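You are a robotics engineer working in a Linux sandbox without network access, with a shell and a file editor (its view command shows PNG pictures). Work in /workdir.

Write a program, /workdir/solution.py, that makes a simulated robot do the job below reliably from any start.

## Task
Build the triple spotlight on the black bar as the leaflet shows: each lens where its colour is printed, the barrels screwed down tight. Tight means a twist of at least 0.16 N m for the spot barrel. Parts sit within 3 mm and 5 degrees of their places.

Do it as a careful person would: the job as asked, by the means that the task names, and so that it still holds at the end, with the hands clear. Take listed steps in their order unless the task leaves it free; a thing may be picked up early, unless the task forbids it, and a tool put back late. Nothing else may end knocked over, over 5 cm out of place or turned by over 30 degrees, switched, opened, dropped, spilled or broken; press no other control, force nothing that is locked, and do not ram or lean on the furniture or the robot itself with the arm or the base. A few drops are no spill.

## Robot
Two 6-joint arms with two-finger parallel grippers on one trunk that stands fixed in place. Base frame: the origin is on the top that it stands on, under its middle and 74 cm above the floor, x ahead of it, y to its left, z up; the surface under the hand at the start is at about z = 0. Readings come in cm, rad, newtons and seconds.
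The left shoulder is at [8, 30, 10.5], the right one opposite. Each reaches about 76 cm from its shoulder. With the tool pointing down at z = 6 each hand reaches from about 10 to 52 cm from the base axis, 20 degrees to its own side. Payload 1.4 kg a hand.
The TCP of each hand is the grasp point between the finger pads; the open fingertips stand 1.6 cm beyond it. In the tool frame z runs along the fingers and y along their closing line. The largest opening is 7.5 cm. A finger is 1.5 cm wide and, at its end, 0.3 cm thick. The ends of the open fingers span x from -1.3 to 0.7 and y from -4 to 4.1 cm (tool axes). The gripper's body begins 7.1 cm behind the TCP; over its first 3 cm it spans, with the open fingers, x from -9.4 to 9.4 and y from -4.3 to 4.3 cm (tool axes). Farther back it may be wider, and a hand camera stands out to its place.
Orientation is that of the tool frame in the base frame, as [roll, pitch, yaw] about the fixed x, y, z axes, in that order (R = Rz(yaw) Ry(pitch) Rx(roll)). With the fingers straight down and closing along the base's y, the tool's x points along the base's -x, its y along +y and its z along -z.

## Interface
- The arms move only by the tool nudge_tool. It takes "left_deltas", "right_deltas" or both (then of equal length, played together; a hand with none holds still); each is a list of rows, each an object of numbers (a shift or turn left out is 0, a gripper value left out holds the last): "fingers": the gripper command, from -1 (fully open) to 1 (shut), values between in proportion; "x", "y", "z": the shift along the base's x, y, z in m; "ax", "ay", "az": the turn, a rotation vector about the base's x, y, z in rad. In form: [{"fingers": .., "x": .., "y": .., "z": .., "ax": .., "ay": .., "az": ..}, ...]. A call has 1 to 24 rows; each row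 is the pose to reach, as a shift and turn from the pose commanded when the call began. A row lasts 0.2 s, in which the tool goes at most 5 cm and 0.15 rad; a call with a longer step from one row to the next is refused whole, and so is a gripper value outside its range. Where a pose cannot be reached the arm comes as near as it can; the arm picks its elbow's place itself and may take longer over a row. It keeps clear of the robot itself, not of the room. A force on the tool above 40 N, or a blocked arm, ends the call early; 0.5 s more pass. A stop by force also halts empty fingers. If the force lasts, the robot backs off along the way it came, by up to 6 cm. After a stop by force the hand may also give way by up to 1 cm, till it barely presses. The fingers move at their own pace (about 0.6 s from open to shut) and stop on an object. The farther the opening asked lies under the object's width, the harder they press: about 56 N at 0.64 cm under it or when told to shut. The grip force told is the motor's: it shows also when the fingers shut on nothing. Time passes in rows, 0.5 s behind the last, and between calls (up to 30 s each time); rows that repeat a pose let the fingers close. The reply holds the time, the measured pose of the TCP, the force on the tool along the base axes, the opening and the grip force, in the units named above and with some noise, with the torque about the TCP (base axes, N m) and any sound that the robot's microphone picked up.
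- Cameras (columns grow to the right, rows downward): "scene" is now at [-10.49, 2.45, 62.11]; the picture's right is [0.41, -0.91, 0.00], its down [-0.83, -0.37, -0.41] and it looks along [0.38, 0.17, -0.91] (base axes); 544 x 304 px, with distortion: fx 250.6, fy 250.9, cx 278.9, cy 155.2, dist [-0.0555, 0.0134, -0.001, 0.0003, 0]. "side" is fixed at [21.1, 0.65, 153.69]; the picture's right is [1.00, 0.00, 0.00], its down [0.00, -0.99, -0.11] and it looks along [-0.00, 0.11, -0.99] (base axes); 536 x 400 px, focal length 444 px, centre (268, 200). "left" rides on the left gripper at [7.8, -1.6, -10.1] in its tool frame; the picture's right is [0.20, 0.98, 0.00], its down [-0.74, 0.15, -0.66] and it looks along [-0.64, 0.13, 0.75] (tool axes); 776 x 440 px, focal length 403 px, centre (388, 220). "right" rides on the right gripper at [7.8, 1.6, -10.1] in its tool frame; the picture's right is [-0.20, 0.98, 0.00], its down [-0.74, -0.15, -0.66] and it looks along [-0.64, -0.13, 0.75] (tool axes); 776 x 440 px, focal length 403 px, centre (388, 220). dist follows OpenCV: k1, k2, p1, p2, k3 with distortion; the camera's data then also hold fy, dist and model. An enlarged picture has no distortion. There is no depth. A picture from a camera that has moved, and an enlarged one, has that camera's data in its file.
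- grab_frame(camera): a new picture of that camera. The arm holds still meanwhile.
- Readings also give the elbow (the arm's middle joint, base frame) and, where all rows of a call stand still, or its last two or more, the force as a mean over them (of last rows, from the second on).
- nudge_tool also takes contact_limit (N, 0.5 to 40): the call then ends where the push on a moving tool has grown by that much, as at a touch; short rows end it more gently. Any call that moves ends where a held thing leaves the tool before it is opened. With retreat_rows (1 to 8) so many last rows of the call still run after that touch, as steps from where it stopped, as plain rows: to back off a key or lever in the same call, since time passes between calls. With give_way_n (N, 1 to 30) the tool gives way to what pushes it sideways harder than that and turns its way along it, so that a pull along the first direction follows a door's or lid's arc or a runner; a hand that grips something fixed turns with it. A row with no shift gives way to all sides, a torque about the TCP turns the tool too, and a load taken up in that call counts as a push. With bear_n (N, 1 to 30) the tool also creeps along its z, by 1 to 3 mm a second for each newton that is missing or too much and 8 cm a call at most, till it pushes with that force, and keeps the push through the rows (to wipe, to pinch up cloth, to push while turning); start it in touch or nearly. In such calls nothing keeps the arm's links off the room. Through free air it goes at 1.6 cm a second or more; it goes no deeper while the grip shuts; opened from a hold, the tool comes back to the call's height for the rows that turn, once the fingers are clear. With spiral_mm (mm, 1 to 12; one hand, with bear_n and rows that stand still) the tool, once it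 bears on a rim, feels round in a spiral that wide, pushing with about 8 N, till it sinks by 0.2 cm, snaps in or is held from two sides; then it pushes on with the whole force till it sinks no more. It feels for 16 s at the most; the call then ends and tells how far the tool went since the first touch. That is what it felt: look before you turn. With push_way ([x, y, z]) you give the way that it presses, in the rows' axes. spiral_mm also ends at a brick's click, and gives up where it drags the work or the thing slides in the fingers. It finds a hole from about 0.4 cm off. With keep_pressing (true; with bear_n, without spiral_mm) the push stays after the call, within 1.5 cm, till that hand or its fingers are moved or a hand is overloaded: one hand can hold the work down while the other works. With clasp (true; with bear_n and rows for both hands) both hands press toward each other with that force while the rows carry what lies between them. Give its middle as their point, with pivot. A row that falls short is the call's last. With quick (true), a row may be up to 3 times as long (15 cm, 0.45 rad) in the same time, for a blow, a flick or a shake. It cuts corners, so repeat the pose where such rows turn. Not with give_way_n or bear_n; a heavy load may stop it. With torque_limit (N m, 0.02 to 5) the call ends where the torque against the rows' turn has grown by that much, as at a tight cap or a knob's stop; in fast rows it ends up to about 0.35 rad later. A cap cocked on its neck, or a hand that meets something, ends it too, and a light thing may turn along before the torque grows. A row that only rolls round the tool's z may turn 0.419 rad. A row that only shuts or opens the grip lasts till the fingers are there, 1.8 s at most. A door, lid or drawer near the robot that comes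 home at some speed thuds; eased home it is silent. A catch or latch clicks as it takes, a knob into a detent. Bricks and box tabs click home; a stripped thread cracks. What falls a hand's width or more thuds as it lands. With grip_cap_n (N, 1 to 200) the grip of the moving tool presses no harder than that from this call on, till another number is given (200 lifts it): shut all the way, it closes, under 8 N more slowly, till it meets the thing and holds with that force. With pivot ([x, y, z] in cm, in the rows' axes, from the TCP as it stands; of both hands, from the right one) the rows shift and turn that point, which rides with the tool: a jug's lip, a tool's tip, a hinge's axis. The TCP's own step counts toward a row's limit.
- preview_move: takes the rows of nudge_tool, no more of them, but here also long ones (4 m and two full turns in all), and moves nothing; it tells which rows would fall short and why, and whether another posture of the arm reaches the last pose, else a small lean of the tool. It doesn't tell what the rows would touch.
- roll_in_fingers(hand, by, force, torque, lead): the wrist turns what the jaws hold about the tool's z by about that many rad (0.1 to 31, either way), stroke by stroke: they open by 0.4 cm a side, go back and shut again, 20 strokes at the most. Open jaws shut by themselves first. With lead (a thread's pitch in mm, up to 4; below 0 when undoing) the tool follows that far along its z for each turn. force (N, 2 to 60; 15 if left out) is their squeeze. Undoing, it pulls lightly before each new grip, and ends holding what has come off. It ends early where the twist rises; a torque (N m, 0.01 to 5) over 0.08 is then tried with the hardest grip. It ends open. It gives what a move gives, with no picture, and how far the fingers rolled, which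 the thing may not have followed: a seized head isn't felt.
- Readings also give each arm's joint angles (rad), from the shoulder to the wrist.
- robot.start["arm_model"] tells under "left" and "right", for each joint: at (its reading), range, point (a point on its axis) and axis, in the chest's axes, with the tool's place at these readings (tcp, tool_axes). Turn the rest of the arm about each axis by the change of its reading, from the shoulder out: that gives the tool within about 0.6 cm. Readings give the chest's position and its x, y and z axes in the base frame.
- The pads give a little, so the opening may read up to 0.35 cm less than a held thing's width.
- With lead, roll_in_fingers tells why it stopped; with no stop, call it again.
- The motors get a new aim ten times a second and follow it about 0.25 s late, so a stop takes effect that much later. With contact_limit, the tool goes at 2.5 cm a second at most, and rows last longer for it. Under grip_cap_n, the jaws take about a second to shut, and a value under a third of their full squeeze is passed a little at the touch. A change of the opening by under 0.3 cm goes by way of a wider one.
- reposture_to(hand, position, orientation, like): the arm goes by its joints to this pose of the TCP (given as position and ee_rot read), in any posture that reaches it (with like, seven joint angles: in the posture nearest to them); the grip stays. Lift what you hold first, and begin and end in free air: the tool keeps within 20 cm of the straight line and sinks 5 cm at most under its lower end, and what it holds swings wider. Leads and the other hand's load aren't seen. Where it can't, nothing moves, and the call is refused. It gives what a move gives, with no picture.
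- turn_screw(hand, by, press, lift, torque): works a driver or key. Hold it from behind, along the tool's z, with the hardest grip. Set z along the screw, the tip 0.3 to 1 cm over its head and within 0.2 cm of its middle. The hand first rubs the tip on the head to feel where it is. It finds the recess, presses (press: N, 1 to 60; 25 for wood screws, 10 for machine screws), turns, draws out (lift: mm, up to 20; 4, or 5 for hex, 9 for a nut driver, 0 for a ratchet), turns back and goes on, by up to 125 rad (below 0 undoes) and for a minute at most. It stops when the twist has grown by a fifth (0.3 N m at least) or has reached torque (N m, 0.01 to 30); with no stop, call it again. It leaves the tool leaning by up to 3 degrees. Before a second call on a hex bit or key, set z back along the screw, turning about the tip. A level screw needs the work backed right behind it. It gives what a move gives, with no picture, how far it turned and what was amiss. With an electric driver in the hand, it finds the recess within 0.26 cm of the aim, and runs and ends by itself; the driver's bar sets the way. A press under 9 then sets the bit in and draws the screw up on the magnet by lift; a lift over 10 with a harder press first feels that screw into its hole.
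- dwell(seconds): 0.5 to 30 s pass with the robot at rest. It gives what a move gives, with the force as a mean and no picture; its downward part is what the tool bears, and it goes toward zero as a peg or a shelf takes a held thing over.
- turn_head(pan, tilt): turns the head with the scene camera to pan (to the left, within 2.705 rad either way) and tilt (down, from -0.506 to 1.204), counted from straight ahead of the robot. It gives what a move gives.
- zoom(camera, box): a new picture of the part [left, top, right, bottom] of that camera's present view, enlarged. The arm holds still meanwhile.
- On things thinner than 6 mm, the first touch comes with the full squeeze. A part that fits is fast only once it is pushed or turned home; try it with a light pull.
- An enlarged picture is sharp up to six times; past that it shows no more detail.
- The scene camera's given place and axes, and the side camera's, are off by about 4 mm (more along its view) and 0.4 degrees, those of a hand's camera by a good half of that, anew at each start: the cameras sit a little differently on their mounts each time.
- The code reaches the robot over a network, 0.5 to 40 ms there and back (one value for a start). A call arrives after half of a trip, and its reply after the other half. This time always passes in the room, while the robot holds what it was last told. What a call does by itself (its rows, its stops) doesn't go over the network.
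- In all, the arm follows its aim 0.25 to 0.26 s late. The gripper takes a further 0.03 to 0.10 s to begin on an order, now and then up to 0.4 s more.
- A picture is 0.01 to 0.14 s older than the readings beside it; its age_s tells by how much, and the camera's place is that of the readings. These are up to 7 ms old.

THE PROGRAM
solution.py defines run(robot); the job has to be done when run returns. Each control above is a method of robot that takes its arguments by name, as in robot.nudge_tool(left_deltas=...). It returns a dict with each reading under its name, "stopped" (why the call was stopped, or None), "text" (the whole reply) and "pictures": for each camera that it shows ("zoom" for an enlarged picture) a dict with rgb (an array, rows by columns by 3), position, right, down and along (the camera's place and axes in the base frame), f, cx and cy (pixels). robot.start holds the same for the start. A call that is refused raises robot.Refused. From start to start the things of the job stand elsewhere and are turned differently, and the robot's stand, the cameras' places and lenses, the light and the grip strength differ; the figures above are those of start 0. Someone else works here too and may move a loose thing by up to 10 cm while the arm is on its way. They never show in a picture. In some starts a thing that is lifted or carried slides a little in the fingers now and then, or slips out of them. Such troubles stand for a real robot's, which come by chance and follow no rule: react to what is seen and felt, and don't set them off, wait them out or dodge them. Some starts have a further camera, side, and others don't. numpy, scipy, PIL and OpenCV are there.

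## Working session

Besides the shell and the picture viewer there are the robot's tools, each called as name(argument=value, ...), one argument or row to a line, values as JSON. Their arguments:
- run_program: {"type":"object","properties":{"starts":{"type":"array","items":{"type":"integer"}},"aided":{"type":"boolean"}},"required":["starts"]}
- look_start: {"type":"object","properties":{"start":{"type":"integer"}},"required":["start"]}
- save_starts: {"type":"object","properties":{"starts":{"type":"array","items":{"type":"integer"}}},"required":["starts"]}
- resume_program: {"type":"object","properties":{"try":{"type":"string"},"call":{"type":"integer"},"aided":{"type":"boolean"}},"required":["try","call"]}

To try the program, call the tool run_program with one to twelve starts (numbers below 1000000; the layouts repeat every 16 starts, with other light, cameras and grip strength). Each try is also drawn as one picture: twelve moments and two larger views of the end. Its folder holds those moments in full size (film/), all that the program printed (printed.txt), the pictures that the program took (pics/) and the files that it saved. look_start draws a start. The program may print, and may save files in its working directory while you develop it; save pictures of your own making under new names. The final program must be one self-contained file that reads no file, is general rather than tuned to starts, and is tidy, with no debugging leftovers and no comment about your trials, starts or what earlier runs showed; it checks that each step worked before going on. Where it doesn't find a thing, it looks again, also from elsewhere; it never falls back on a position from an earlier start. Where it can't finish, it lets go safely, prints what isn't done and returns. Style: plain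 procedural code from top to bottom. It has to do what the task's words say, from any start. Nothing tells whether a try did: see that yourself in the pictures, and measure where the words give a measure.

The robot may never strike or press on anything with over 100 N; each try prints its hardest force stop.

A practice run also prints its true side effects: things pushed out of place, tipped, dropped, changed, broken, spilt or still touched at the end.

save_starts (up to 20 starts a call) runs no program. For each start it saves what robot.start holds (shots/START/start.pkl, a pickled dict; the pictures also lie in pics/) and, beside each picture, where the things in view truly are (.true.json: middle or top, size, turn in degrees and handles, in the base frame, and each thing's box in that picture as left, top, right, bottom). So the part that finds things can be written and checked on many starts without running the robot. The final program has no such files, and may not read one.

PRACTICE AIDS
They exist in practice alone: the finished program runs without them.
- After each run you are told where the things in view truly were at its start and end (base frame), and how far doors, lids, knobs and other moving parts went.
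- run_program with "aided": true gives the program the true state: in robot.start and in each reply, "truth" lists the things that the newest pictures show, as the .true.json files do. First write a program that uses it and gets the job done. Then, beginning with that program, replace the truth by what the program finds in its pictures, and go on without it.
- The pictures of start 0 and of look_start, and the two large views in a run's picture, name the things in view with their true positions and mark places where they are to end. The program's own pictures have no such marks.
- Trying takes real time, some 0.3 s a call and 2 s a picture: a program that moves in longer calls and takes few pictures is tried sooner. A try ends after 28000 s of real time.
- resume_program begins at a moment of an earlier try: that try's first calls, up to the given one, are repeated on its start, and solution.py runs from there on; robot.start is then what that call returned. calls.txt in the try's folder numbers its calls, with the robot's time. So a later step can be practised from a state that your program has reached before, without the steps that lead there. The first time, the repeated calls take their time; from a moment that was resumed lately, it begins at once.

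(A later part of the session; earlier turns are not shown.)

```bash
cd /workdir; cat src/30_track.py src/35_find.py
```

```text
# ---------------------------------------------------------------- edge models and their fit to a picture

def circle(radius, height, centre=0.0, count=56):
    """An edge is an array of rows: a point and the direction of the edge there."""
    angle = (np.arange(count) + 0.5) * 2 * np.pi / count
    cos, sin = np.cos(angle), np.sin(angle)
    return np.c_[centre + radius * cos, radius * sin, np.full(count, height), -sin, cos, 0 * cos]


def segment(start, end, count):
    start, end = np.array(start, float), np.array(end, float)
    share = np.linspace(0.1, 0.9, count)[:, None]
    return np.c_[start + share * (end - start), np.tile(unit(end - start), (count, 1))]


def flanks(radius, bottom, top, eye, centre=0.0, count=5):
    """The two straight outlines of a standing cylinder."""
    toward = np.arctan2(eye[1], eye[0] - centre)
    spread = np.arccos(min(1.0, radius / np.hypot(eye[1], eye[0] - centre)))
    feet = [(centre + radius * np.cos(a), radius * np.sin(a)) for a in (toward - spread, toward + spread)]
    return np.vstack([segment((x, y, bottom), (x, y, top), count) for x, y in feet])


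def keyed_edges(kind, eye):
    """The edges that show how a part is turned: a sink's pins, an LED's notches."""
    edges = []
    for side in (-1, 1):
        if kind == "sink":
            edges.append(flanks(PIN_RADIUS, 2.8, 3.35, eye, side * PIN_OFFSET, 6))
        if kind == "led":
            root, rim = side * NOTCH_ROOT, side * 1.98
            edges.append(segment((root, -NOTCH_HALF_WIDTH, 0.6), (root, NOTCH_HALF_WIDTH, 0.6), 4))
            for y in (-NOTCH_HALF_WIDTH, NOTCH_HALF_WIDTH):
                edges += [segment((root, y, 0.6), (rim, y, 0.6), 6), segment((rim, y, 0), (rim, y, 0.6), 4)]
    return edges


def bar_edges(eye):
    edges = []
    for x in SEATS:
        edges += [circle(COLLAR_RADIUS, COLLAR_TOP, x, 40), circle(2.42, BAR_TOP, x, 40)]
        corners = [(x + i * POCKET[0], j * POCKET[1], COLLAR_TOP) for i, j in ((1, 1), (-1, 1), (-1, -1), (1, -1))]
        edges += [segment(a, b, 7) for a, b in zip(corners, corners[1:] + corners[:1])]
    for side in (-1, 1):
        y, x = side * BAR_HALF_WIDTH, side * BAR_HALF_LENGTH
        height = 0.0 if side * eye[1] > 6 else BAR_TOP - 0.1
        edges.append(segment((-17, y, height), (17, y, height), 50))
        height = 0.0 if side * eye[0] > 17 else BAR_TOP - 0.1
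        edges.append(segment((x, -4, height), (x, 4, height), 12))
    return edges


def edges_of(kind, eye):
    if kind == "bar":
        return np.vstack(bar_edges(eye))
    rings = np.vstack([circle(radius, height) for radius, height in PARTS[kind]["rings"]])
    if kind == "led":
        rings = rings[(np.abs(rings[:, 1]) > NOTCH_HALF_WIDTH + 0.05) | (np.abs(rings[:, 0]) < 1.5)]
    return np.vstack([rings] + [flanks(*solid, eye) for solid in PARTS[kind]["solids"]] + keyed_edges(kind, eye))


def solids_of(kind, placed):
    if kind == "bar":
        return [(placed @ pose((x, 0, 0)), COLLAR_RADIUS, BAR_TOP, COLLAR_TOP) for x in SEATS]
    return [(placed, *solid) for solid in PARTS[kind]["solids"]]


def hidden(points, eye, solids, margin):
    """Which points lie behind one of the cylinders, these being grown by the margin."""
    result = np.zeros(len(points), bool)
    for placed, radius, bottom, top in solids:
        start = carry(inverse(placed), points)
        ray = carry(inverse(placed), eye) - start
        ends = (np.array([[bottom - margin], [top + margin]]) - start[:, 2]) / ray[:, 2]
        first, last = np.maximum(ends.min(0), 0), np.minimum(ends.max(0), 1)
        nearest = -(start[:, :2] * ray[:, :2]).sum(1) / np.maximum((ray[:, :2] ** 2).sum(1), 1e-9)
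        closest = start[:, :2] + np.clip(nearest, first, np.maximum(first, last))[:, None] * ray[:, :2]
        result |= (first < last) & (np.linalg.norm(closest, axis=1) < radius + margin)
    return result


def project(view, points):
    local = carry(inverse(view["pose"]), points)
    return local[..., :2] / np.maximum(local[..., 2:], 0.5) * view["f"] + view["centre"]


def sample(image, pixels):
    pixels = np.clip(pixels - 0.5, -1e4, 1e4).astype(np.float32)
    return cv2.remap(image, pixels[..., 0], pixels[..., 1], cv2.INTER_LINEAR, borderMode=cv2.BORDER_REPLICATE)


def in_frame(view, pixels, border=3):
    return ((pixels > border) & (pixels < np.array(view["rgb"].shape[1::-1]) - border)).all(-1)


def finger_points(width, side):
    outline = np.vstack([FINGER_INNER, [[-8.5, 0.3, -6.5], [-8.5, 3.0, -6.5]], FINGER_OUTER, [[0.6, 0, -6.5]]])
    return (outline + [0, width / 2, 0]) * [1, side, 1]


def behind_fingers(view, points):
    result = np.zeros(len(points), bool)
    if "tool" not in view:
        return result
    pixels = project(view, points)
    across = carry(inverse(view["tool"]), points)[:, 1]
    for side in (-1, 1):
        hull = cv2.convexHull(project(view, carry(view["tool"], finger_points(view["width"], side))).astype(np.float32))
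        for index in np.flatnonzero(side * across > view["width"] / 2 + 0.15):
            result[index] |= cv2.pointPolygonTest(hull, tuple(pixels[index].tolist()), True) > -view["f"] * 0.01
    return result


def visible_edges(view, group, placed, blockers=()):
    """The edges in view, in the base frame, of a rigid group of (kind, pose within the group)."""
    eye = view["pose"][:3, 3]
    edges, own = [], []
    for kind, local in group:
        member = placed @ local
        rows = finger_edges(view["width"]) if kind == "fingers" else edges_of(kind, carry(inverse(member), eye))
        edges.append(np.c_[carry(member, rows[:, :3]), rows[:, 3:] @ member[:3, :3].T])
        own += [] if kind == "fingers" else solids_of(kind, member)
    edges = np.vstack(edges)
    others = [solid for kind, member in blockers for solid in solids_of(kind, member)]
    points = edges[:, :3]
    unseen = hidden(points, eye, own, -0.04) | hidden(points, eye, others, 0.12) | behind_fingers(view, points)
    return edges[~unseen & in_frame(view, project(view, points))]


def finger_edges(width):
    edges = []
    for side, outline in itertools.product((-1, 1), (FINGER_INNER, FINGER_OUTER)):
        corners = (outline + [0, width / 2, 0]) * [1, side, 1]
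        edges += [segment(a, b, 14) for a, b in zip(corners, corners[1:])]
    return np.vstack(edges)


def edge_pixels(view, edges):
    """Where the edges lie in the picture, and their unit normals there."""
    pixels = project(view, edges[:, :3])
    along = unit(project(view, edges[:, :3] + 0.01 * edges[:, 3:]) - pixels)
    return pixels, np.c_[along[:, 1], -along[:, 0]]


def direction_field(rgb, blur):
    """Per pixel, the direction of the edge as a doubled angle, its length near 1 on a clear edge."""
    image = cv2.GaussianBlur(np.sqrt(rgb.astype(np.float32)), (0, 0), blur)
    dx, dy = cv2.Sobel(image, -1, 1, 0) * blur / 8, cv2.Sobel(image, -1, 0, 1) * blur / 8
    strength = np.sqrt((dx * dx + dy * dy).sum(2))
    field = np.dstack([(dx * dx - dy * dy).sum(2), 2 * (dx * dy).sum(2)])
    return field / ((strength + 1e-6) * (strength + 0.35))[..., None]


def agreement(field, pixels, normals):
    values = sample(field, pixels)
    return (values[..., 0] * (normals[:, 0] ** 2 - normals[:, 1] ** 2)
            + values[..., 1] * 2 * normals[:, 0] * normals[:, 1]).mean(-1)


def pixels_per_cm(view, point):
    return view["f"] / max(carry(inverse(view["pose"]), point)[2], 1.0)


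def best_move(view, edges, moves, step):
    """Of many small rigid moves, the one after which the edges agree best with the picture."""
    edges = edges[::len(edges) // 160 + 1]
    field = direction_field(view["rgb"], max(1.0, 0.7 * step * pixels_per_cm(view, edges[:, :3].mean(0))))
    normals = edge_pixels(view, edges)[1]
    scores = []
    for some in np.array_split(moves, len(moves) // 2000 + 1):
        points = edges[:, :3] @ some[:, :3, :3].transpose(0, 2, 1) + some[:, None, :3, 3]
        scores.append(agreement(field, project(view, points), normals))
    return moves[np.concatenate(scores).argmax()]


def search_shift(view, edges, reach, depth_reach):
    """The best shift across and along the line of sight."""
    if len(edges) < 20:
        return np.eye(4)
    sight = unit(edges[:, :3].mean(0) - view["pose"][:3, 3])
    across = unit(np.cross(sight, view["pose"][:3, 1]))
    step = max(reach / 20, 0.05)
    grid = np.arange(-reach, reach + 1e-6, step)
    depths = np.linspace(-depth_reach, depth_reach, 2 * int(depth_reach / 0.45) + 3)
    shifts = np.stack(np.meshgrid(grid, grid, depths), -1).reshape(-1, 3)
    moves = np.tile(np.eye(4), (len(shifts), 1, 1))
    moves[:, :3, 3] = shifts @ np.array([across, np.cross(sight, across), sight])
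    return best_move(view, edges, moves, step)


def search_turn(view, edges, centre, reach):
    """The best turn about a point."""
    if len(edges) < 20:
        return np.eye(4)
    grid = np.linspace(-reach, reach, 15)
    moves = np.tile(np.eye(4), (len(grid) ** 3, 1, 1))
    moves[:, :3, :3] = Rotation.from_rotvec(np.stack(np.meshgrid(grid, grid, grid), -1).reshape(-1, 3)).as_matrix()
    moves[:, :3, 3] = centre - moves[:, :3, :3] @ centre
    return best_move(view, edges, moves, 1.5 * reach)


def search_yaw(view, kind, placed, reach=np.pi / 2):
    """Turns a sink or an LED to where its pins or notches agree best with the picture."""
    if kind not in KEYED:
        return placed
    eye = view["pose"][:3, 3]
    field = direction_field(view["rgb"], max(1.0, 0.04 * pixels_per_cm(view, placed[:3, 3])))
    options, scores = [placed @ upright((0, 0, 0), yaw) for yaw in np.arange(-reach, reach, 0.025)], []
    for option in options:
        rows = np.vstack(keyed_edges(kind, carry(inverse(option), eye)))
        edges = np.c_[carry(option, rows[:, :3]), rows[:, 3:] @ option[:3, :3].T]
        edges = edges[~hidden(edges[:, :3], eye, solids_of(kind, option), -0.04)]
        pixels, normals = edge_pixels(view, edges)
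        scores.append(agreement(field, pixels[None], normals)[0] * len(edges))
    return options[int(np.argmax(scores))]


def edge_offsets(image, pixels, normals, reach):
    """Along each normal, how far off the likeliest edge lies, and how clear it is."""
    steps = np.arange(-reach - 1, reach + 1.01, 0.5)
    line = pixels[:, None] + steps[None, :, None] * normals[:, None]
    along = np.c_[-normals[:, 1], normals[:, 0]][:, None]
    profile = sum(sample(image, line + k * along) for k in (-1.5, 0, 1.5)) / 3
    slope = np.linalg.norm(profile[:, 2:] - profile[:, :-2], axis=2)
    before, here, after = slope[:, :-2], slope[:, 1:-1], slope[:, 2:]
    score = np.where((here >= after) & (here > before), np.sqrt(here) * np.exp(-(steps[2:-2] / reach) ** 2), 0)
    pick = np.arange(len(pixels)), score.argmax(1)
    curve = np.minimum(before[pick] - 2 * here[pick] + after[pick], -1e-9)
    offsets = steps[2:-2][pick[1]] + np.clip(0.25 * (before[pick] - after[pick]) / curve, -0.5, 0.5)
    return offsets, np.clip(here[pick] / 0.35, 0, 1) ** 2 * (score.max(1) > 0)


def fit_edges(view, group, placed, spread, blockers=(), reach=0.25):
    """Refines the pose of a group. The spread tells how far its place, lean and yaw may be off.

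    Returns the pose and the share of the edges in view that the picture confirms.
    """
    image = cv2.GaussianBlur(np.sqrt(view["rgb"].astype(np.float32)), (0, 0), 1.0)
    edges = visible_edges(view, group, placed, blockers)
    if len(edges) < 20:
        return placed, 0.0
    anchor = carry(inverse(placed), edges[:, :3].mean(0))
    scale = pixels_per_cm(view, carry(placed, anchor))
    stiffness = np.diag(1 / np.array(spread)[[0, 0, 0, 1, 1, 2]] ** 2)
    moved, confirmed = np.zeros(6), 0.0
    for window in np.maximum(np.r_[reach, reach, np.geomspace(reach, 0.04, 8)] * scale, 2.0):
        edges = visible_edges(view, group, placed, blockers)
        if len(edges) < 20:
            return placed, 0.0
        pixels, normals = edge_pixels(view, edges)
        offsets, clarity = edge_offsets(image, pixels, normals, window)
        local = carry(inverse(view["pose"]), edges[:, :3])
        pull = np.c_[normals, -(normals * local[:, :2]).sum(1) / local[:, 2]] * view["f"] / local[:, 2:]
        pull = pull @ view["pose"][:3, :3].T @ placed[:3, :3]
        jacobian = np.c_[pull, np.cross(carry(inverse(placed), edges[:, :3]) - anchor, pull)]
        step, noise = np.zeros(6), max(1.0, 0.025 * scale)
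        for softness in (0.8, 0.5, 0.35, 0.3, 0.3):
            weights = clarity / (1 + ((offsets - jacobian @ step) / (softness * window)) ** 2) ** 2 / noise ** 2
            step = np.linalg.solve(jacobian.T @ (jacobian * weights[:, None]) + stiffness,
                                   jacobian.T @ (weights * offsets) - stiffness @ moved)
        moved += step
        placed = placed @ pose(step[:3]) @ about(anchor, turn(step[3:]))
        confirmed = np.mean((clarity > 0.25) & (np.abs(offsets - jacobian @ step) < 0.6 * window))
    return placed, confirmed


# ---------------------------------------------------------------- finding things in a picture

def ground_points(view, pixels, height):
    """Where the rays through the pixels meet a level plane."""
    rays = np.c_[(pixels - view["centre"]) / view["f"], np.ones(len(pixels))] @ view["pose"][:3, :3].T
    eye = view["pose"][:3, 3]
    return eye + rays * (eye[2] - height) / np.maximum(-rays[:, 2:], 0.3)


def shades(view):
    """Per pixel, how much warmer and how much lighter than the table it is, as logarithms."""
    if "shades" not in view:
        image = np.log(cv2.GaussianBlur(view["rgb"].astype(np.float32), (0, 0), 1.0) + 8)
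        image = np.dstack([image[..., 0] - image[..., 2], image.mean(2)])
        brown = image[::4, ::4][np.abs(image[::4, ::4, 0] - 0.5) < 0.28]
        view["shades"] = (image - (np.median(brown, axis=0) if len(brown) > 200 else [0.5, 4.7])).astype(np.float32)
    return view["shades"]


def level_grid(low, high, step, height):
    x, y = np.meshgrid(np.arange(low[0], high[0], step), np.arange(low[1], high[1], step), indexing="ij")
    return np.dstack([x, y, np.full(x.shape, height)])


def ring_centres(view, radius, height, step=0.15):
    """The places on the table over which a level circle of that size shows, each with its clarity."""
    rows, columns = view["rgb"].shape[:2]
    corners = ground_points(view, np.array([(0, 0), (columns, 0), (0, rows), (columns, rows)], float), height)
    low, high = np.maximum(corners.min(0)[:2], MAP_LOW), np.minimum(corners.max(0)[:2], MAP_HIGH)
    if (high - low).min() < 6:
        return []
    grid = level_grid(low, high, step, height)
    pixels = project(view, grid)
    field = direction_field(sample(view["rgb"], pixels), 1.1) * in_frame(view, pixels)[..., None]
    u, v = np.meshgrid(*[np.arange(-3, 3.01, step)] * 2)
    ring = np.exp(-((np.hypot(u, v) - radius) / step) ** 2)
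    clarity = sum(cv2.filter2D(field[..., k], -1, ring / ring.sum() * wave(2 * np.arctan2(v, u)))
                  for k, wave in enumerate((np.cos, np.sin)))
    peaks = (clarity > 0.42) & (clarity == cv2.dilate(clarity, np.ones((9, 9))))
    return list(zip(grid[peaks] * [1, 1, 0], clarity[peaks]))


def probe(view, centre, radius, height, half_arc=3.06):
    """The shades along a level circle, or along the arc of it that faces the camera."""
    toward = view["pose"][:2, 3] - centre[:2]
    angles = np.arctan2(toward[1], toward[0]) + np.linspace(-half_arc, half_arc, 40)
    points = centre + np.c_[radius * np.cos(angles), radius * np.sin(angles), np.full(40, height)]
    return sample(shades(view), project(view, points)[None])[0]


def looks_like(view, centre, look):
    for place, ranges in look.items():
        warmth, lightness = probe(view, centre, *place).T
        least, lower, middle, upper = np.percentile(lightness, (1, 25, 50, 75))
        measures = dict(warmth=np.median(warmth), lightness=middle, spread=upper - lower, dip=middle - least)
        if not all(low <= measures[name] <= high for name, (low, high) in ranges.items()):
            return False
    return True


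def spot_parts(view):
    """The parts that stand on the table in this picture."""
    things = []
    for kind, part in PARTS.items():
        radius, height = part["face"]
        for centre, clarity in ring_centres(view, radius, height):
            whole = in_frame(view, project(view, centre + UP * height), radius * pixels_per_cm(view, centre))
            if whole and np.mean(np.abs(probe(view, centre, extent(kind)[0] + 1.2, 0.0)[:, 0]) < 0.21) > 0.3:
                things += [dict(kind=kind, colour=colour, pose=upright(centre), clarity=clarity)
                           for (name, colour), look in LOOKS.items() if name == kind and looks_like(view, centre, look)]
    return distinct(things)


def distance(thing, other):
    return np.linalg.norm((thing["pose"] - other["pose"])[:2, 3])


def distinct(things):
    kept = []
    for thing in sorted(things, key=lambda thing: -thing["clarity"]):
        if all(distance(thing, other) > 3.5 for other in kept):
            kept.append(thing)
    return kept


def share_of_views(views, test, height, step):
    """A map of the table: the share of the pictures of each place in which its shade passes the test."""
    grid = level_grid(MAP_LOW, MAP_HIGH, step, height)
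    passed, seen = np.zeros((2, *grid.shape[:2]), np.float32)
    for view in views:
        pixels = project(view, grid)
        passed += test(sample(shades(view), pixels)) & in_frame(view, pixels)
        seen += in_frame(view, pixels)
    return passed / np.maximum(seen, 1)


def spot_bar(views, step=0.5):
    """The pose of a dark oblong of the bar's size that has brass at its seats, and how well it matches."""
    dark = share_of_views(views, lambda shade: (shade[..., 0] < -0.2) & (shade[..., 1] < 0), BAR_TOP, step)
    brass = share_of_views(views, lambda shade: shade[..., 0] > 0.3, COLLAR_TOP, step)
    offsets = level_grid((-19, -19), (19.1, 19.1), step, 0.0)
    best = (0.0, None)
    for yaw in np.arange(0, np.pi, 0.04):
        x, y, _ = np.abs(offsets @ turn([0, 0, yaw])).transpose(2, 0, 1)
        outside = np.maximum(x - BAR_HALF_LENGTH, y - BAR_HALF_WIDTH)
        from_seat = np.hypot(np.minimum(x, np.abs(x - SEATS[2])), y)
        terms = ((dark, (outside < 0) & (from_seat > 3), 1.0), (dark, np.abs(outside - 1.6) < 1.0, -1.0),
                 (brass, np.abs(from_seat - 2.0) < 0.5, 0.5))
        match = sum(cv2.filter2D(layer, -1, weight * mask / mask.sum()) for layer, mask, weight in terms)
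        if match.max() > best[0]:
            cell = np.array(np.unravel_index(match.argmax(), match.shape))
            best = (match.max(), upright((*(MAP_LOW + step * cell), 0), yaw))
    return best


def printed_warmth(view, bar):
    """For each seat, how much amber (above 0) or blue (below 0) is printed beside it."""
    warmth = []
    for x in SEATS:
        strip = level_grid((-2.4, 2.8), (2.4, 3.95), 0.07, BAR_TOP).reshape(-1, 3)
        points = carry(bar, np.vstack([strip, strip * [1, -1, 1]]) + [x, 0, 0])
        pixels = project(view, points)
        seen = in_frame(view, pixels) & ~hidden(points, view["pose"][:3, 3], solids_of("bar", bar), 0.25)
        shade = sample(shades(view), pixels[None])[0]
        warmth.append(np.mean(seen & (shade[:, 0] > 0.2)) - np.mean(seen & (shade[:, 0] < -0.7)))
    return warmth


def overhang_map(views):
    """For each square cm, how far it lies beyond the bare table: under the leaflet, a carton or past an edge."""
    bare = share_of_views(views, lambda shade: (np.abs(shade + [0.04, 0]) < [0.16, 0.65]).all(-1), 0.0, 1.0) > 0.1
    bare = cv2.morphologyEx(bare.astype(np.uint8), cv2.MORPH_OPEN, np.ones((3, 3)))
    patches = ndimage.label(bare)[0]
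    large = np.bincount(patches.ravel())[patches] > 60
    grid = level_grid(MAP_LOW, MAP_HIGH, 1.0, 0.0)
    robot = (clearances(grid.reshape(-1, 3), np.array(robot_columns(None))) < 2).reshape(bare.shape)
    bare = ndimage.distance_transform_edt(~(bare.astype(bool) & large | robot)) <= 5
    bare = ndimage.distance_transform_edt(ndimage.binary_fill_holes(bare)) > 5
    return (ndimage.distance_transform_edt(~bare) - ndimage.distance_transform_edt(bare)).astype(np.float32)
```

```bash
cd /workdir; cat src/40_move.py src/50_plan.py
```

```text
# ---------------------------------------------------------------- moving

def take_readings(reply):
    for hand in HANDS:
        angles = np.array(reply[hand + "_joint angles"])[[0, 1, 3, 4, 5, 6]] - [0, 0, 0, 0, np.pi / 2, 0]
        ARMS[hand].update(read=angles * READING_SIGNS[hand], width=reply[hand + "_grip_width"],
                          twist=reply[hand + "_wrist_torque"][2])
    return reply


def camera_pose(picture):
    left, _, right = np.linalg.svd(np.array([picture["right"], picture["down"], picture["along"]]).T)
    return pose(picture["position"], left @ right)


def set_up_arms(robot):
    """read: the joints' readings; command: what they were last told; slant and rise: the readings' error."""
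    for hand in HANDS:
        points = np.array(robot.start["arm_model"][hand]["point"]) + robot.start["chest position"]
        ARMS[hand] = dict(shoulder=np.array([points[0, 0], points[0, 1], points[1, 2]]), slant=np.zeros(3),
                          rise=0.0, way=np.ones(6), fingers=-1.0, held=None)
    take_readings(robot.start)
    for hand in HANDS:
        arm, picture = ARMS[hand], robot.start["pictures"][hand]
        arm["command"] = arm["read"].copy()
        arm["drawn mount"] = inverse(tool_now(hand)) @ camera_pose(picture)
        arm["mount"] = arm["drawn mount"].copy()


def lag(way):
    return np.where(way > 0, LAG_RISING, -LAG_FALLING)


def send(robot, hand, commands, **options):
    """Plays joint commands as rows of the tool's pose, splitting those that are too long."""
    arm = ARMS[hand]
    steps, last = [], arm["command"]
    for command in commands:
        change = inverse(read_pose(hand, last)) @ read_pose(hand, command)
        count = int(max(np.linalg.norm(change[:3, 3]) / 4.5, np.linalg.norm(turn_vector(change)) / 0.135)) + 1
        steps += list(np.linspace(last, command, count + 1)[1:])
        last = command
    for first in range(0, len(steps), 24):
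        origin, rows = read_pose(hand, arm["command"]), []
        for command in steps[first:first + 24]:
            tool = read_pose(hand, command)
            values = np.r_[(tool - origin)[:3, 3] / 100, turn_vector(tool @ inverse(origin)), arm["fingers"]]
            rows.append(dict(zip(("x", "y", "z", "ax", "ay", "az", "fingers"), values.tolist())))
        reply = take_readings(robot.nudge_tool(**{hand + "_deltas": rows}, **options))
        arm["command"] = arm["read"].copy() if reply["stopped"] else command
        if reply["stopped"]:
            break
    return reply


def follow(robot, hand, path, free=True, **options):
    """Leads the joints along a path, each command running ahead by the joint's friction.

    In free air, whatever a joint misses at the end corrects the record of its command.
    """
    arm = ARMS[hand]
    commands, last, run_up = [], arm["read"], np.zeros(6)
    for joints in list(path) + [path[-1]] * 2:
        aim = np.clip(joints, LOW + 0.03, HIGH - 0.03)
        way = np.where(np.abs(aim - last) > 1e-5, np.sign(aim - last), arm["way"])
        run_up = np.where(way == arm["way"], run_up, 0) + np.abs(aim - last)
        commands.append(aim + lag(way))
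        arm["way"], last = way, aim
    reply = send(robot, hand, commands, **options)
    if arm["held"] and arm["width"] < arm["held"]["width"] - 1.0:
        kind, arm["held"] = arm["held"]["kind"], None
        raise Setback("a %s slipped out of the %s hand" % (kind, hand))
    if free and reply["stopped"]:
        raise Setback("the %s arm was stopped: %s" % (hand, reply["stopped"]))
    if free:
        miss = arm["read"] - last
        small = np.clip(miss, -0.006, 0.006)
        arm["command"] = arm["command"] + miss - small * np.where(run_up > 0.012, 0.4, 1.0)
    return reply


def nearest_joints(hand, tool):
    """Joints for the pose, leaning the tool outward as little as the arm's reach demands."""
    side = turn([0, 0, bearing(hand, tool[:3, 3])]) @ [0, -1.0, 0]
    for tilt in np.arange(0, 1.0, 0.01):
        joints = joints_for(hand, about(tool[:3, 3], turn(side * tilt)) @ tool)
        if joints is not None and joints[3] < HIGH[3] - 0.035:
            return joints
    raise Setback("a place is out of the %s arm's reach" % hand)


def straight(hand, start, end, step=2.0):
    twist = turn_vector(end @ inverse(start))
    shift = (end - start)[:3, 3]
    count = int(max(np.linalg.norm(shift) / step, np.linalg.norm(twist) / (0.05 * step))) + 1
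    return [nearest_joints(hand, pose(start[:3, 3] + share * shift, turn(share * twist) @ start[:3, :3]))
            for share in np.linspace(0, 1, count + 1)[1:]]


def glide(robot, hand, tool, step=2.0, **options):
    return follow(robot, hand, straight(hand, tool_now(hand), tool, step), **options)


def run_in(hand, tool, height):
    """A path that ends by coming straight down, with every joint last moving the same way each time."""
    top = raised(tool, height)
    above, final = nearest_joints(hand, top), nearest_joints(hand, tool)
    back = above - np.where(final - above < -1e-4, -1, 1) * [0.012, 0.016, 0.016, 0.02, 0.02, 0.02]
    path = straight(hand, tool_now(hand), tool_pose(hand, back))
    return path + list(np.linspace(back, above, 4)) + straight(hand, top, tool, 0.25)


def settle(robot, hand, tool, height=0.8):
    return follow(robot, hand, run_in(hand, tool, height))


def sink_by(robot, hand, depth, **options):
    """Goes on straight down from a run-in, keeping the commands' lead over the joints."""
    arm, tool = ARMS[hand], tool_now(hand)
    path = straight(hand, tool, raised(tool, -depth), 0.25)
    return send(robot, hand, [joints + arm["command"] - arm["read"] for joints in path + path[-1:]], **options)


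def relax(robot, hand):
    """Takes the load off what the hand presses on."""
    send(robot, hand, [ARMS[hand]["read"]] * 2)


def lift(robot, hand, height):
    glide(robot, hand, raised(tool_now(hand), height), 0.8)


def set_opening(robot, hand, width, **options):
    ARMS[hand]["fingers"] = float(np.clip(1 - width / 3.75, -1, 1))
    return send(robot, hand, [ARMS[hand]["command"]] * 6, **options)


class Setback(Exception):
    """A step did not work; it may be tried again from a fresh look."""


# ---------------------------------------------------------------- looking with a hand's camera

def enlarged(robot, camera, middle, half_height):
    """A picture of part of the camera's view, which has no distortion."""
    size = np.array(robot.start["pictures"][camera]["rgb"].shape[1::-1], float)
    half = size / size[1] * np.clip(half_height, size[1] / 12, size[1] / 2)
    middle = np.clip(middle, half, size - half)
    box = np.round(np.r_[middle - half, middle + half]).astype(int).tolist()
    picture = robot.zoom(camera=camera, box=box)["pictures"]["zoom"]
    return dict(rgb=picture["rgb"], pose=camera_pose(picture), f=picture["f"],
                centre=np.array([picture["cx"], picture["cy"]]))


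def hand_view(robot, hand, point=None, radius=100.0):
    """A picture from the hand that shows so many cm around the point."""
    arm, lens = ARMS[hand], robot.start["pictures"][hand]
    whole = dict(pose=tool_now(hand) @ arm["mount"], f=lens["f"], centre=np.array([lens["cx"], lens["cy"]]))
    point = whole["pose"][:3, 3] + 15 * whole["pose"][:3, 2] if point is None else point
    view = enlarged(robot, hand, project(whole, point), radius * pixels_per_cm(whole, point))
    joints = read_joints(hand, view["pose"] @ inverse(arm["drawn mount"]))
    if joints is not None and np.abs(joints - arm["read"]).max() < 0.05:
        arm["read"] = joints
    return aim_view(view, hand)


def aim_view(view, hand):
    tool = tool_now(hand)
    view.update(pose=tool @ ARMS[hand]["mount"], tool=tool, width=ARMS[hand]["width"])
    return view


def level(hand, view, placed, yaw=None):
    """Corrects the arm's readings so that a thing seen stands upright on the table; gives its pose then."""
    arm, point = ARMS[hand], tool_now(hand)[:3, 3]
    rotation = turn(unit(np.cross(placed[:3, 2], UP)) * lean_of(placed))
    if yaw is not None:
        rotation = turn([0, 0, wrapped(yaw - yaw_of(rotation @ placed[:3, :3]))]) @ rotation
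    placed = about(point, rotation) @ placed
    slant = turn([0, 0, -bearing(hand, point)]) @ turn_vector(rotation @ slant_at(hand, point))
    rise = arm["rise"] - placed[2, 3]
    if np.linalg.norm(slant) > 0.22 or abs(rise) > 2.5:
        raise Setback("a sighting does not fit the %s arm's readings" % hand)
    arm.update(slant=slant, rise=rise)
    aim_view(view, hand)
    return raised(placed, -placed[2, 3])


def calibrate_mount(robot, hand):
    """Finds how the camera really sits on the hand from the outline of the open fingers."""
    arm = ARMS[hand]
    tool = tool_now(hand)
    view = hand_view(robot, hand, carry(tool, (0, 0, -1)), 5.0)
    del view["tool"]
    group = [("fingers", np.eye(4))]
    seen = search_shift(view, visible_edges(view, group, tool), 0.8, 0.9) @ tool
    seen, confirmed = fit_edges(view, group, seen, (0.3, 0.006, 0.006))
    if confirmed > 0.6:
        arm["mount"] = inverse(seen) @ view["pose"]
    return confirmed > 0.6


# ---------------------------------------------------------------- choosing grasps and ways that are clear

def extent(kind):
    """A part's radius and height."""
    solids = PARTS[kind]["solids"]
    return solids[0][0], 3.6 if kind == "sink" else solids[-1][2]


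def open_width(kind):
    return min(7.5, 2 * extent(kind)[0] + 2.2)


def hand_points(width):
    """Points on the fingers, the gripper's body and the camera, in the tool frame."""
    points = [np.array(list(itertools.product((6.2, 7.8, 9.4), (-3.2, -1.6, 0, 1.6, 3.2), (-8.2, -11.5))))]
    points.append(np.array(list(itertools.product(np.linspace(-9.4, 1.5, 6), np.linspace(-4.3, 4.3, 5), (-7.1, -14)))))
    for side in (-1, 1):
        corners = finger_points(width, side)
        for a, b in ((0, 1), (1, 2), (2, 3), (3, 4), (2, 5), (4, 5), (5, 8), (6, 7), (7, 8)):
            points.append(np.linspace(corners[a], corners[b], 5))
    return np.vstack(points)


def robot_columns(working):
    """Standing cylinders (x, y, radius, top) for the head's leaning mast, the idle arm and the other one's base."""
    columns = [(2.0, 0.0, 5.5, 1.5)] + [(1.5 - 0.25 * z, 0.0, 3.2, z + 4.0) for z in range(0, 40, 4)]
    return columns + [(*ARMS[hand]["shoulder"][:2], *((4.8, 8.0) if hand == working else (7.0, 45.0)))
                      for hand in HANDS]


def columns_of(world, hand, without=None):
    """The same for all that stands on the table, except for one loose thing or one stack."""
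    columns = robot_columns(hand)
    columns += [(*thing["pose"][:2, 3], *extent(thing["kind"])) for thing in world["loose"] if thing is not without]
    if world["bar"] is not None:
        columns += [(*carry(world["bar"], (x, 0, 0))[:2], 4.6, BAR_TOP) for x in np.linspace(-13, 13, 9)]
        for x, stack in zip(SEATS, world["stacks"]):
            top = PARTS[stack[-1]]["seat"] + extent(stack[-1])[1] if stack else COLLAR_TOP
            if stack is not without:
                columns.append((*carry(world["bar"], (x, 0, 0))[:2], 2.8 if "barrel" in stack else 2.4, top))
    return np.array(columns)


def clearances(points, columns):
    sideways = np.hypot(points[:, :1] - columns[:, 0], points[:, 1:2] - columns[:, 1]) - columns[:, 2]
    return np.maximum(sideways, points[:, 2:] - columns[:, 3]).min(1)


def gap_to_upper_arm(hand, joints, points):
    offsets = (points - ARMS[hand]["shoulder"]) @ turn([0, 0, joints[0]]) - [2.0, 0, 0]
    along = np.array([np.sin(joints[1]), 0, np.cos(joints[1])])
    return np.linalg.norm(offsets - np.clip(offsets @ along, 0, 26.4)[:, None] * along, axis=1).min() - 4.0


def overhang(world, points):
    return sample(world["overhang"], (points[None, :, :2] - MAP_LOW)[..., ::-1] + 0.5)[0]


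def crowding(world, hand, joints, points, columns):
    """How near the hand comes to things: a cost, and the least gap. What stands past the bare table may lean back."""
    points = carry(tool_pose(hand, joints), points)
    gap = min(clearances(points, columns).min(), gap_to_upper_arm(hand, joints, points))
    beyond = overhang(world, points) + 2.0
    cost = 0.12 * max(0.0, beyond.max()) + 0.5 * max(0.0, (beyond - 0.4 * points[:, 2]).max())
    return cost + 1.5 * max(0.0, 1.6 - gap) ** 2, gap


def strain(world, hand, tools, points, columns):
    """What speaks against working at these poses: little room for the joints or around the hand."""
    costs = []
    for tool in tools:
        joints = joints_for(hand, tool)
        if joint_room(joints) < 0.04:
            return np.inf
        cost, gap = crowding(world, hand, joints, points, columns)
        if gap < 0.2:
            return np.inf
        costs.append(cost + 12 * max(0.0, 0.16 - joint_room(joints)) + 0.1 * abs(joints[5]))
    return max(costs)


def grasp_pose(kind, position, heading, tilt):
    """The tool's pose with the pads' ends on the part's axis and their lowest corner at the part's grip height."""
    rotation = pointing(heading, tilt)
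    across = np.clip(0.05 + 0.6 * tilt, -0.2, 0.3)
    corner = FINGER_INNER[0 if tilt > 0 else 1, 0]
    point = position + UP * (PARTS[kind]["tip"] + (corner - across) * np.sin(tilt))
    return pose(point - rotation @ [across, 0, 1.48], rotation)


def grasp_costs(world, hand, kind, position, without, rise):
    """The strain of each tilt and heading at a place and so far above it. After setbacks the choice varies."""
    points, columns = hand_points(open_width(kind)), columns_of(world, hand, without)
    columns = columns[np.linalg.norm(columns[:, :2] - position[:2], axis=1) < 26]
    columns = np.vstack([columns, robot_columns(hand)[:1]])
    costs = np.full((len(TILTS), len(HEADINGS)), np.inf)
    for (i, tilt), (j, heading) in itertools.product(enumerate(TILTS), enumerate(HEADINGS)):
        tool = grasp_pose(kind, position, heading, tilt)
        costs[i, j] = strain(world, hand, (tool, raised(tool, rise)), points, columns) + abs(tilt)
    return costs + 0.4 * min(world["setbacks"], 3) * np.random.default_rng(world["setbacks"]).random(costs.shape)


def seat_position(world, kind, seat):
    return carry(world["bar"], (SEATS[seat], 0, PARTS[kind]["seat"]))


def seat_costs(world, hand, kind, seat):
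    position, rise = seat_position(world, kind, seat), PARTS[kind]["depth"] + 1.2
    return grasp_costs(world, hand, kind, position, world["stacks"][seat], rise) + 8 * TILTS[:, None] ** 2


def cheapest(start, end, steps=None):
    """The best grasp for a move: its cost, tilt and the headings at both ends, so many steps apart if given."""
    steps = range(len(HEADINGS)) if steps is None else steps
    costs = np.array([start + np.roll(end, -step, axis=1) for step in steps])
    k, i, j = np.unravel_index(costs.argmin(), costs.shape)
    return dict(cost=costs[k, i, j], tilt=TILTS[i], heading=HEADINGS[j], end_heading=HEADINGS[j] + HEADINGS[1] * steps[k])


def free_spots(world, hands, without=None, count=4):
    """Bare places on the table that lie well for these hands."""
    places = level_grid((6, -60), (50, 60), 2.0, 0.0).reshape(-1, 3)
    room = np.minimum(clearances(places, columns_of(world, None, without)), -overhang(world, places) - 2)
    costs = np.maximum(0, 7.5 - room) ** 2 + np.where(room < 4, np.inf, 0)
    for hand in hands:
        costs += 0.15 * np.maximum(0, np.abs(np.linalg.norm((places - ARMS[hand]["shoulder"])[:, :2], axis=1) - 28) - 8) ** 2
    spots = []
    for index in np.argsort(costs):
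        if len(spots) < count and costs[index] < np.inf and all(np.linalg.norm(places[index] - s) > 7 for s in spots):
            spots.append(places[index])
    return spots


def direct_move(world, thing, start, end):
    steps = None
    if thing["kind"] in KEYED:
        step = int(round((yaw_of(world["bar"]) - yaw_of(thing["pose"])) / HEADINGS[1]))
        steps = (step, step + len(HEADINGS) // 2)
    return cheapest(start, end, steps)


def choose_move(world, kind, things, hands):
    """The next move of one of these things: to a seat, or first to a spot from which it is easier to fit."""
    seats = [seat for seat, stack in enumerate(world["stacks"]) if kind not in stack]
    at_seat = {(hand, seat): seat_costs(world, hand, kind, seat) for hand in HANDS for seat in seats}
    moves, at_spot = [], []
    for thing, hand in itertools.product(things, hands):
        start = grasp_costs(world, hand, kind, thing["pose"][:3, 3], thing, 2.5)
        for seat in [seat for seat in seats if thing["colour"] in (None, world["colours"][seat])]:
            move = dict(thing=thing, hand=hand, seat=seat, spot=None, **direct_move(world, thing, start, at_seat[hand, seat]))
            moves.append(move)
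            if move["cost"] < 3 or start.min() == np.inf:
                continue
            at_spot = at_spot or [(spot, {side: grasp_costs(world, side, kind, spot, None, 2.5) for side in HANDS})
                                  for spot in free_spots(world, HANDS) + free_spots(world, hands[:1], count=1)]
            for spot, costs in at_spot:
                onward = min(cheapest(costs[side], at_seat[side, seat])["cost"] for side in HANDS)
                relay = cheapest(start, costs[hand])
                moves.append({**move, **relay, "spot": spot, "cost": relay["cost"] + onward + 2 + 3 * thing["relays"]})

    def best(thing, seat):
        fitting = [move for move in moves if move["thing"] is thing and move["seat"] == seat]
        return min(fitting, key=lambda move: move["cost"], default=dict(cost=np.inf))

    count = min(len(things), len(seats))
    plans = [[best(thing, seat) for thing, seat in zip(some, order)]
             for some in itertools.combinations(things, count) for order in itertools.permutations(seats, count)]
    plan = min(plans, key=lambda plan: sum(min(move["cost"], 1e3) for move in plan))
    move = min(plan, key=lambda move: move["cost"])
    if move["cost"] == np.inf:
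        raise Setback("no %s can be taken to the bar" % kind)
    return move


def cruising_height(hand):
    """The TCP's height at which the hand and its load pass over everything."""
    held = ARMS[hand]["held"]
    return 14.5 + (PARTS[held["kind"]]["tip"] if held else 0)


def at_least(tool, height):
    return raised(tool, max(0.0, height - tool[2, 3]))


def swing_over(hand, start, end, radius):
    """A way between two poses at cruising height, the arm being drawn in to the radius while it swings."""
    stops = []
    for tool in (start, end):
        offset = (tool[:3, 3] - ARMS[hand]["shoulder"]) * [1, 1, 0]
        stops.append(pose(-unit(offset) * max(0.0, np.linalg.norm(offset) - radius)) @ tool)
    stops = [nearest_joints(hand, tool) for tool in (start, *stops, end)]
    path = []
    for first, last in zip(stops, stops[1:]):
        length = np.linalg.norm((tool_pose(hand, last) - tool_pose(hand, first))[:3, 3])
        for joints in np.linspace(first, last, int(max(length / 3.2, np.abs(last - first).max() / 0.11)) + 2)[1:]:
            path.append(nearest_joints(hand, at_least(tool_pose(hand, joints), cruising_height(hand))))
    return path


def travel(robot, world, hand, tool):
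    """Rises, swings over on the clearest way and comes down to the pose."""
    now, points, columns = tool_now(hand), hand_points(7.5), columns_of(world, hand)
    start, end = at_least(now, cruising_height(hand)), at_least(tool, cruising_height(hand))
    ways = [swing_over(hand, start, end, radius) for radius in (99, 44, 38, 32, 26, 20)]
    way = min(ways, key=lambda way: sum(crowding(world, hand, joints, points, columns)[0] ** 2 + 0.01 for joints in way))
    follow(robot, hand, straight(hand, now, start, 2.5) + way + straight(hand, end, tool))


def around_shoulder(hand, swing, radius, turned=0.0):
    """A pose at a safe height; the swing and the hand's turn count outward."""
    side = np.sign(ARMS[hand]["shoulder"][1])
    position = ARMS[hand]["shoulder"] * [1, 1, 0] + turn([0, 0, side * swing]) @ [radius, 0, 0]
    return pose(position + UP * max(17.0, cruising_height(hand)), pointing(side * (swing + turned)))


def park(robot, world, hand):
    place = around_shoulder(hand, 1.05, 19.0)
    if np.linalg.norm(tool_now(hand) - place) > 3:
        travel(robot, world, hand, place)
```

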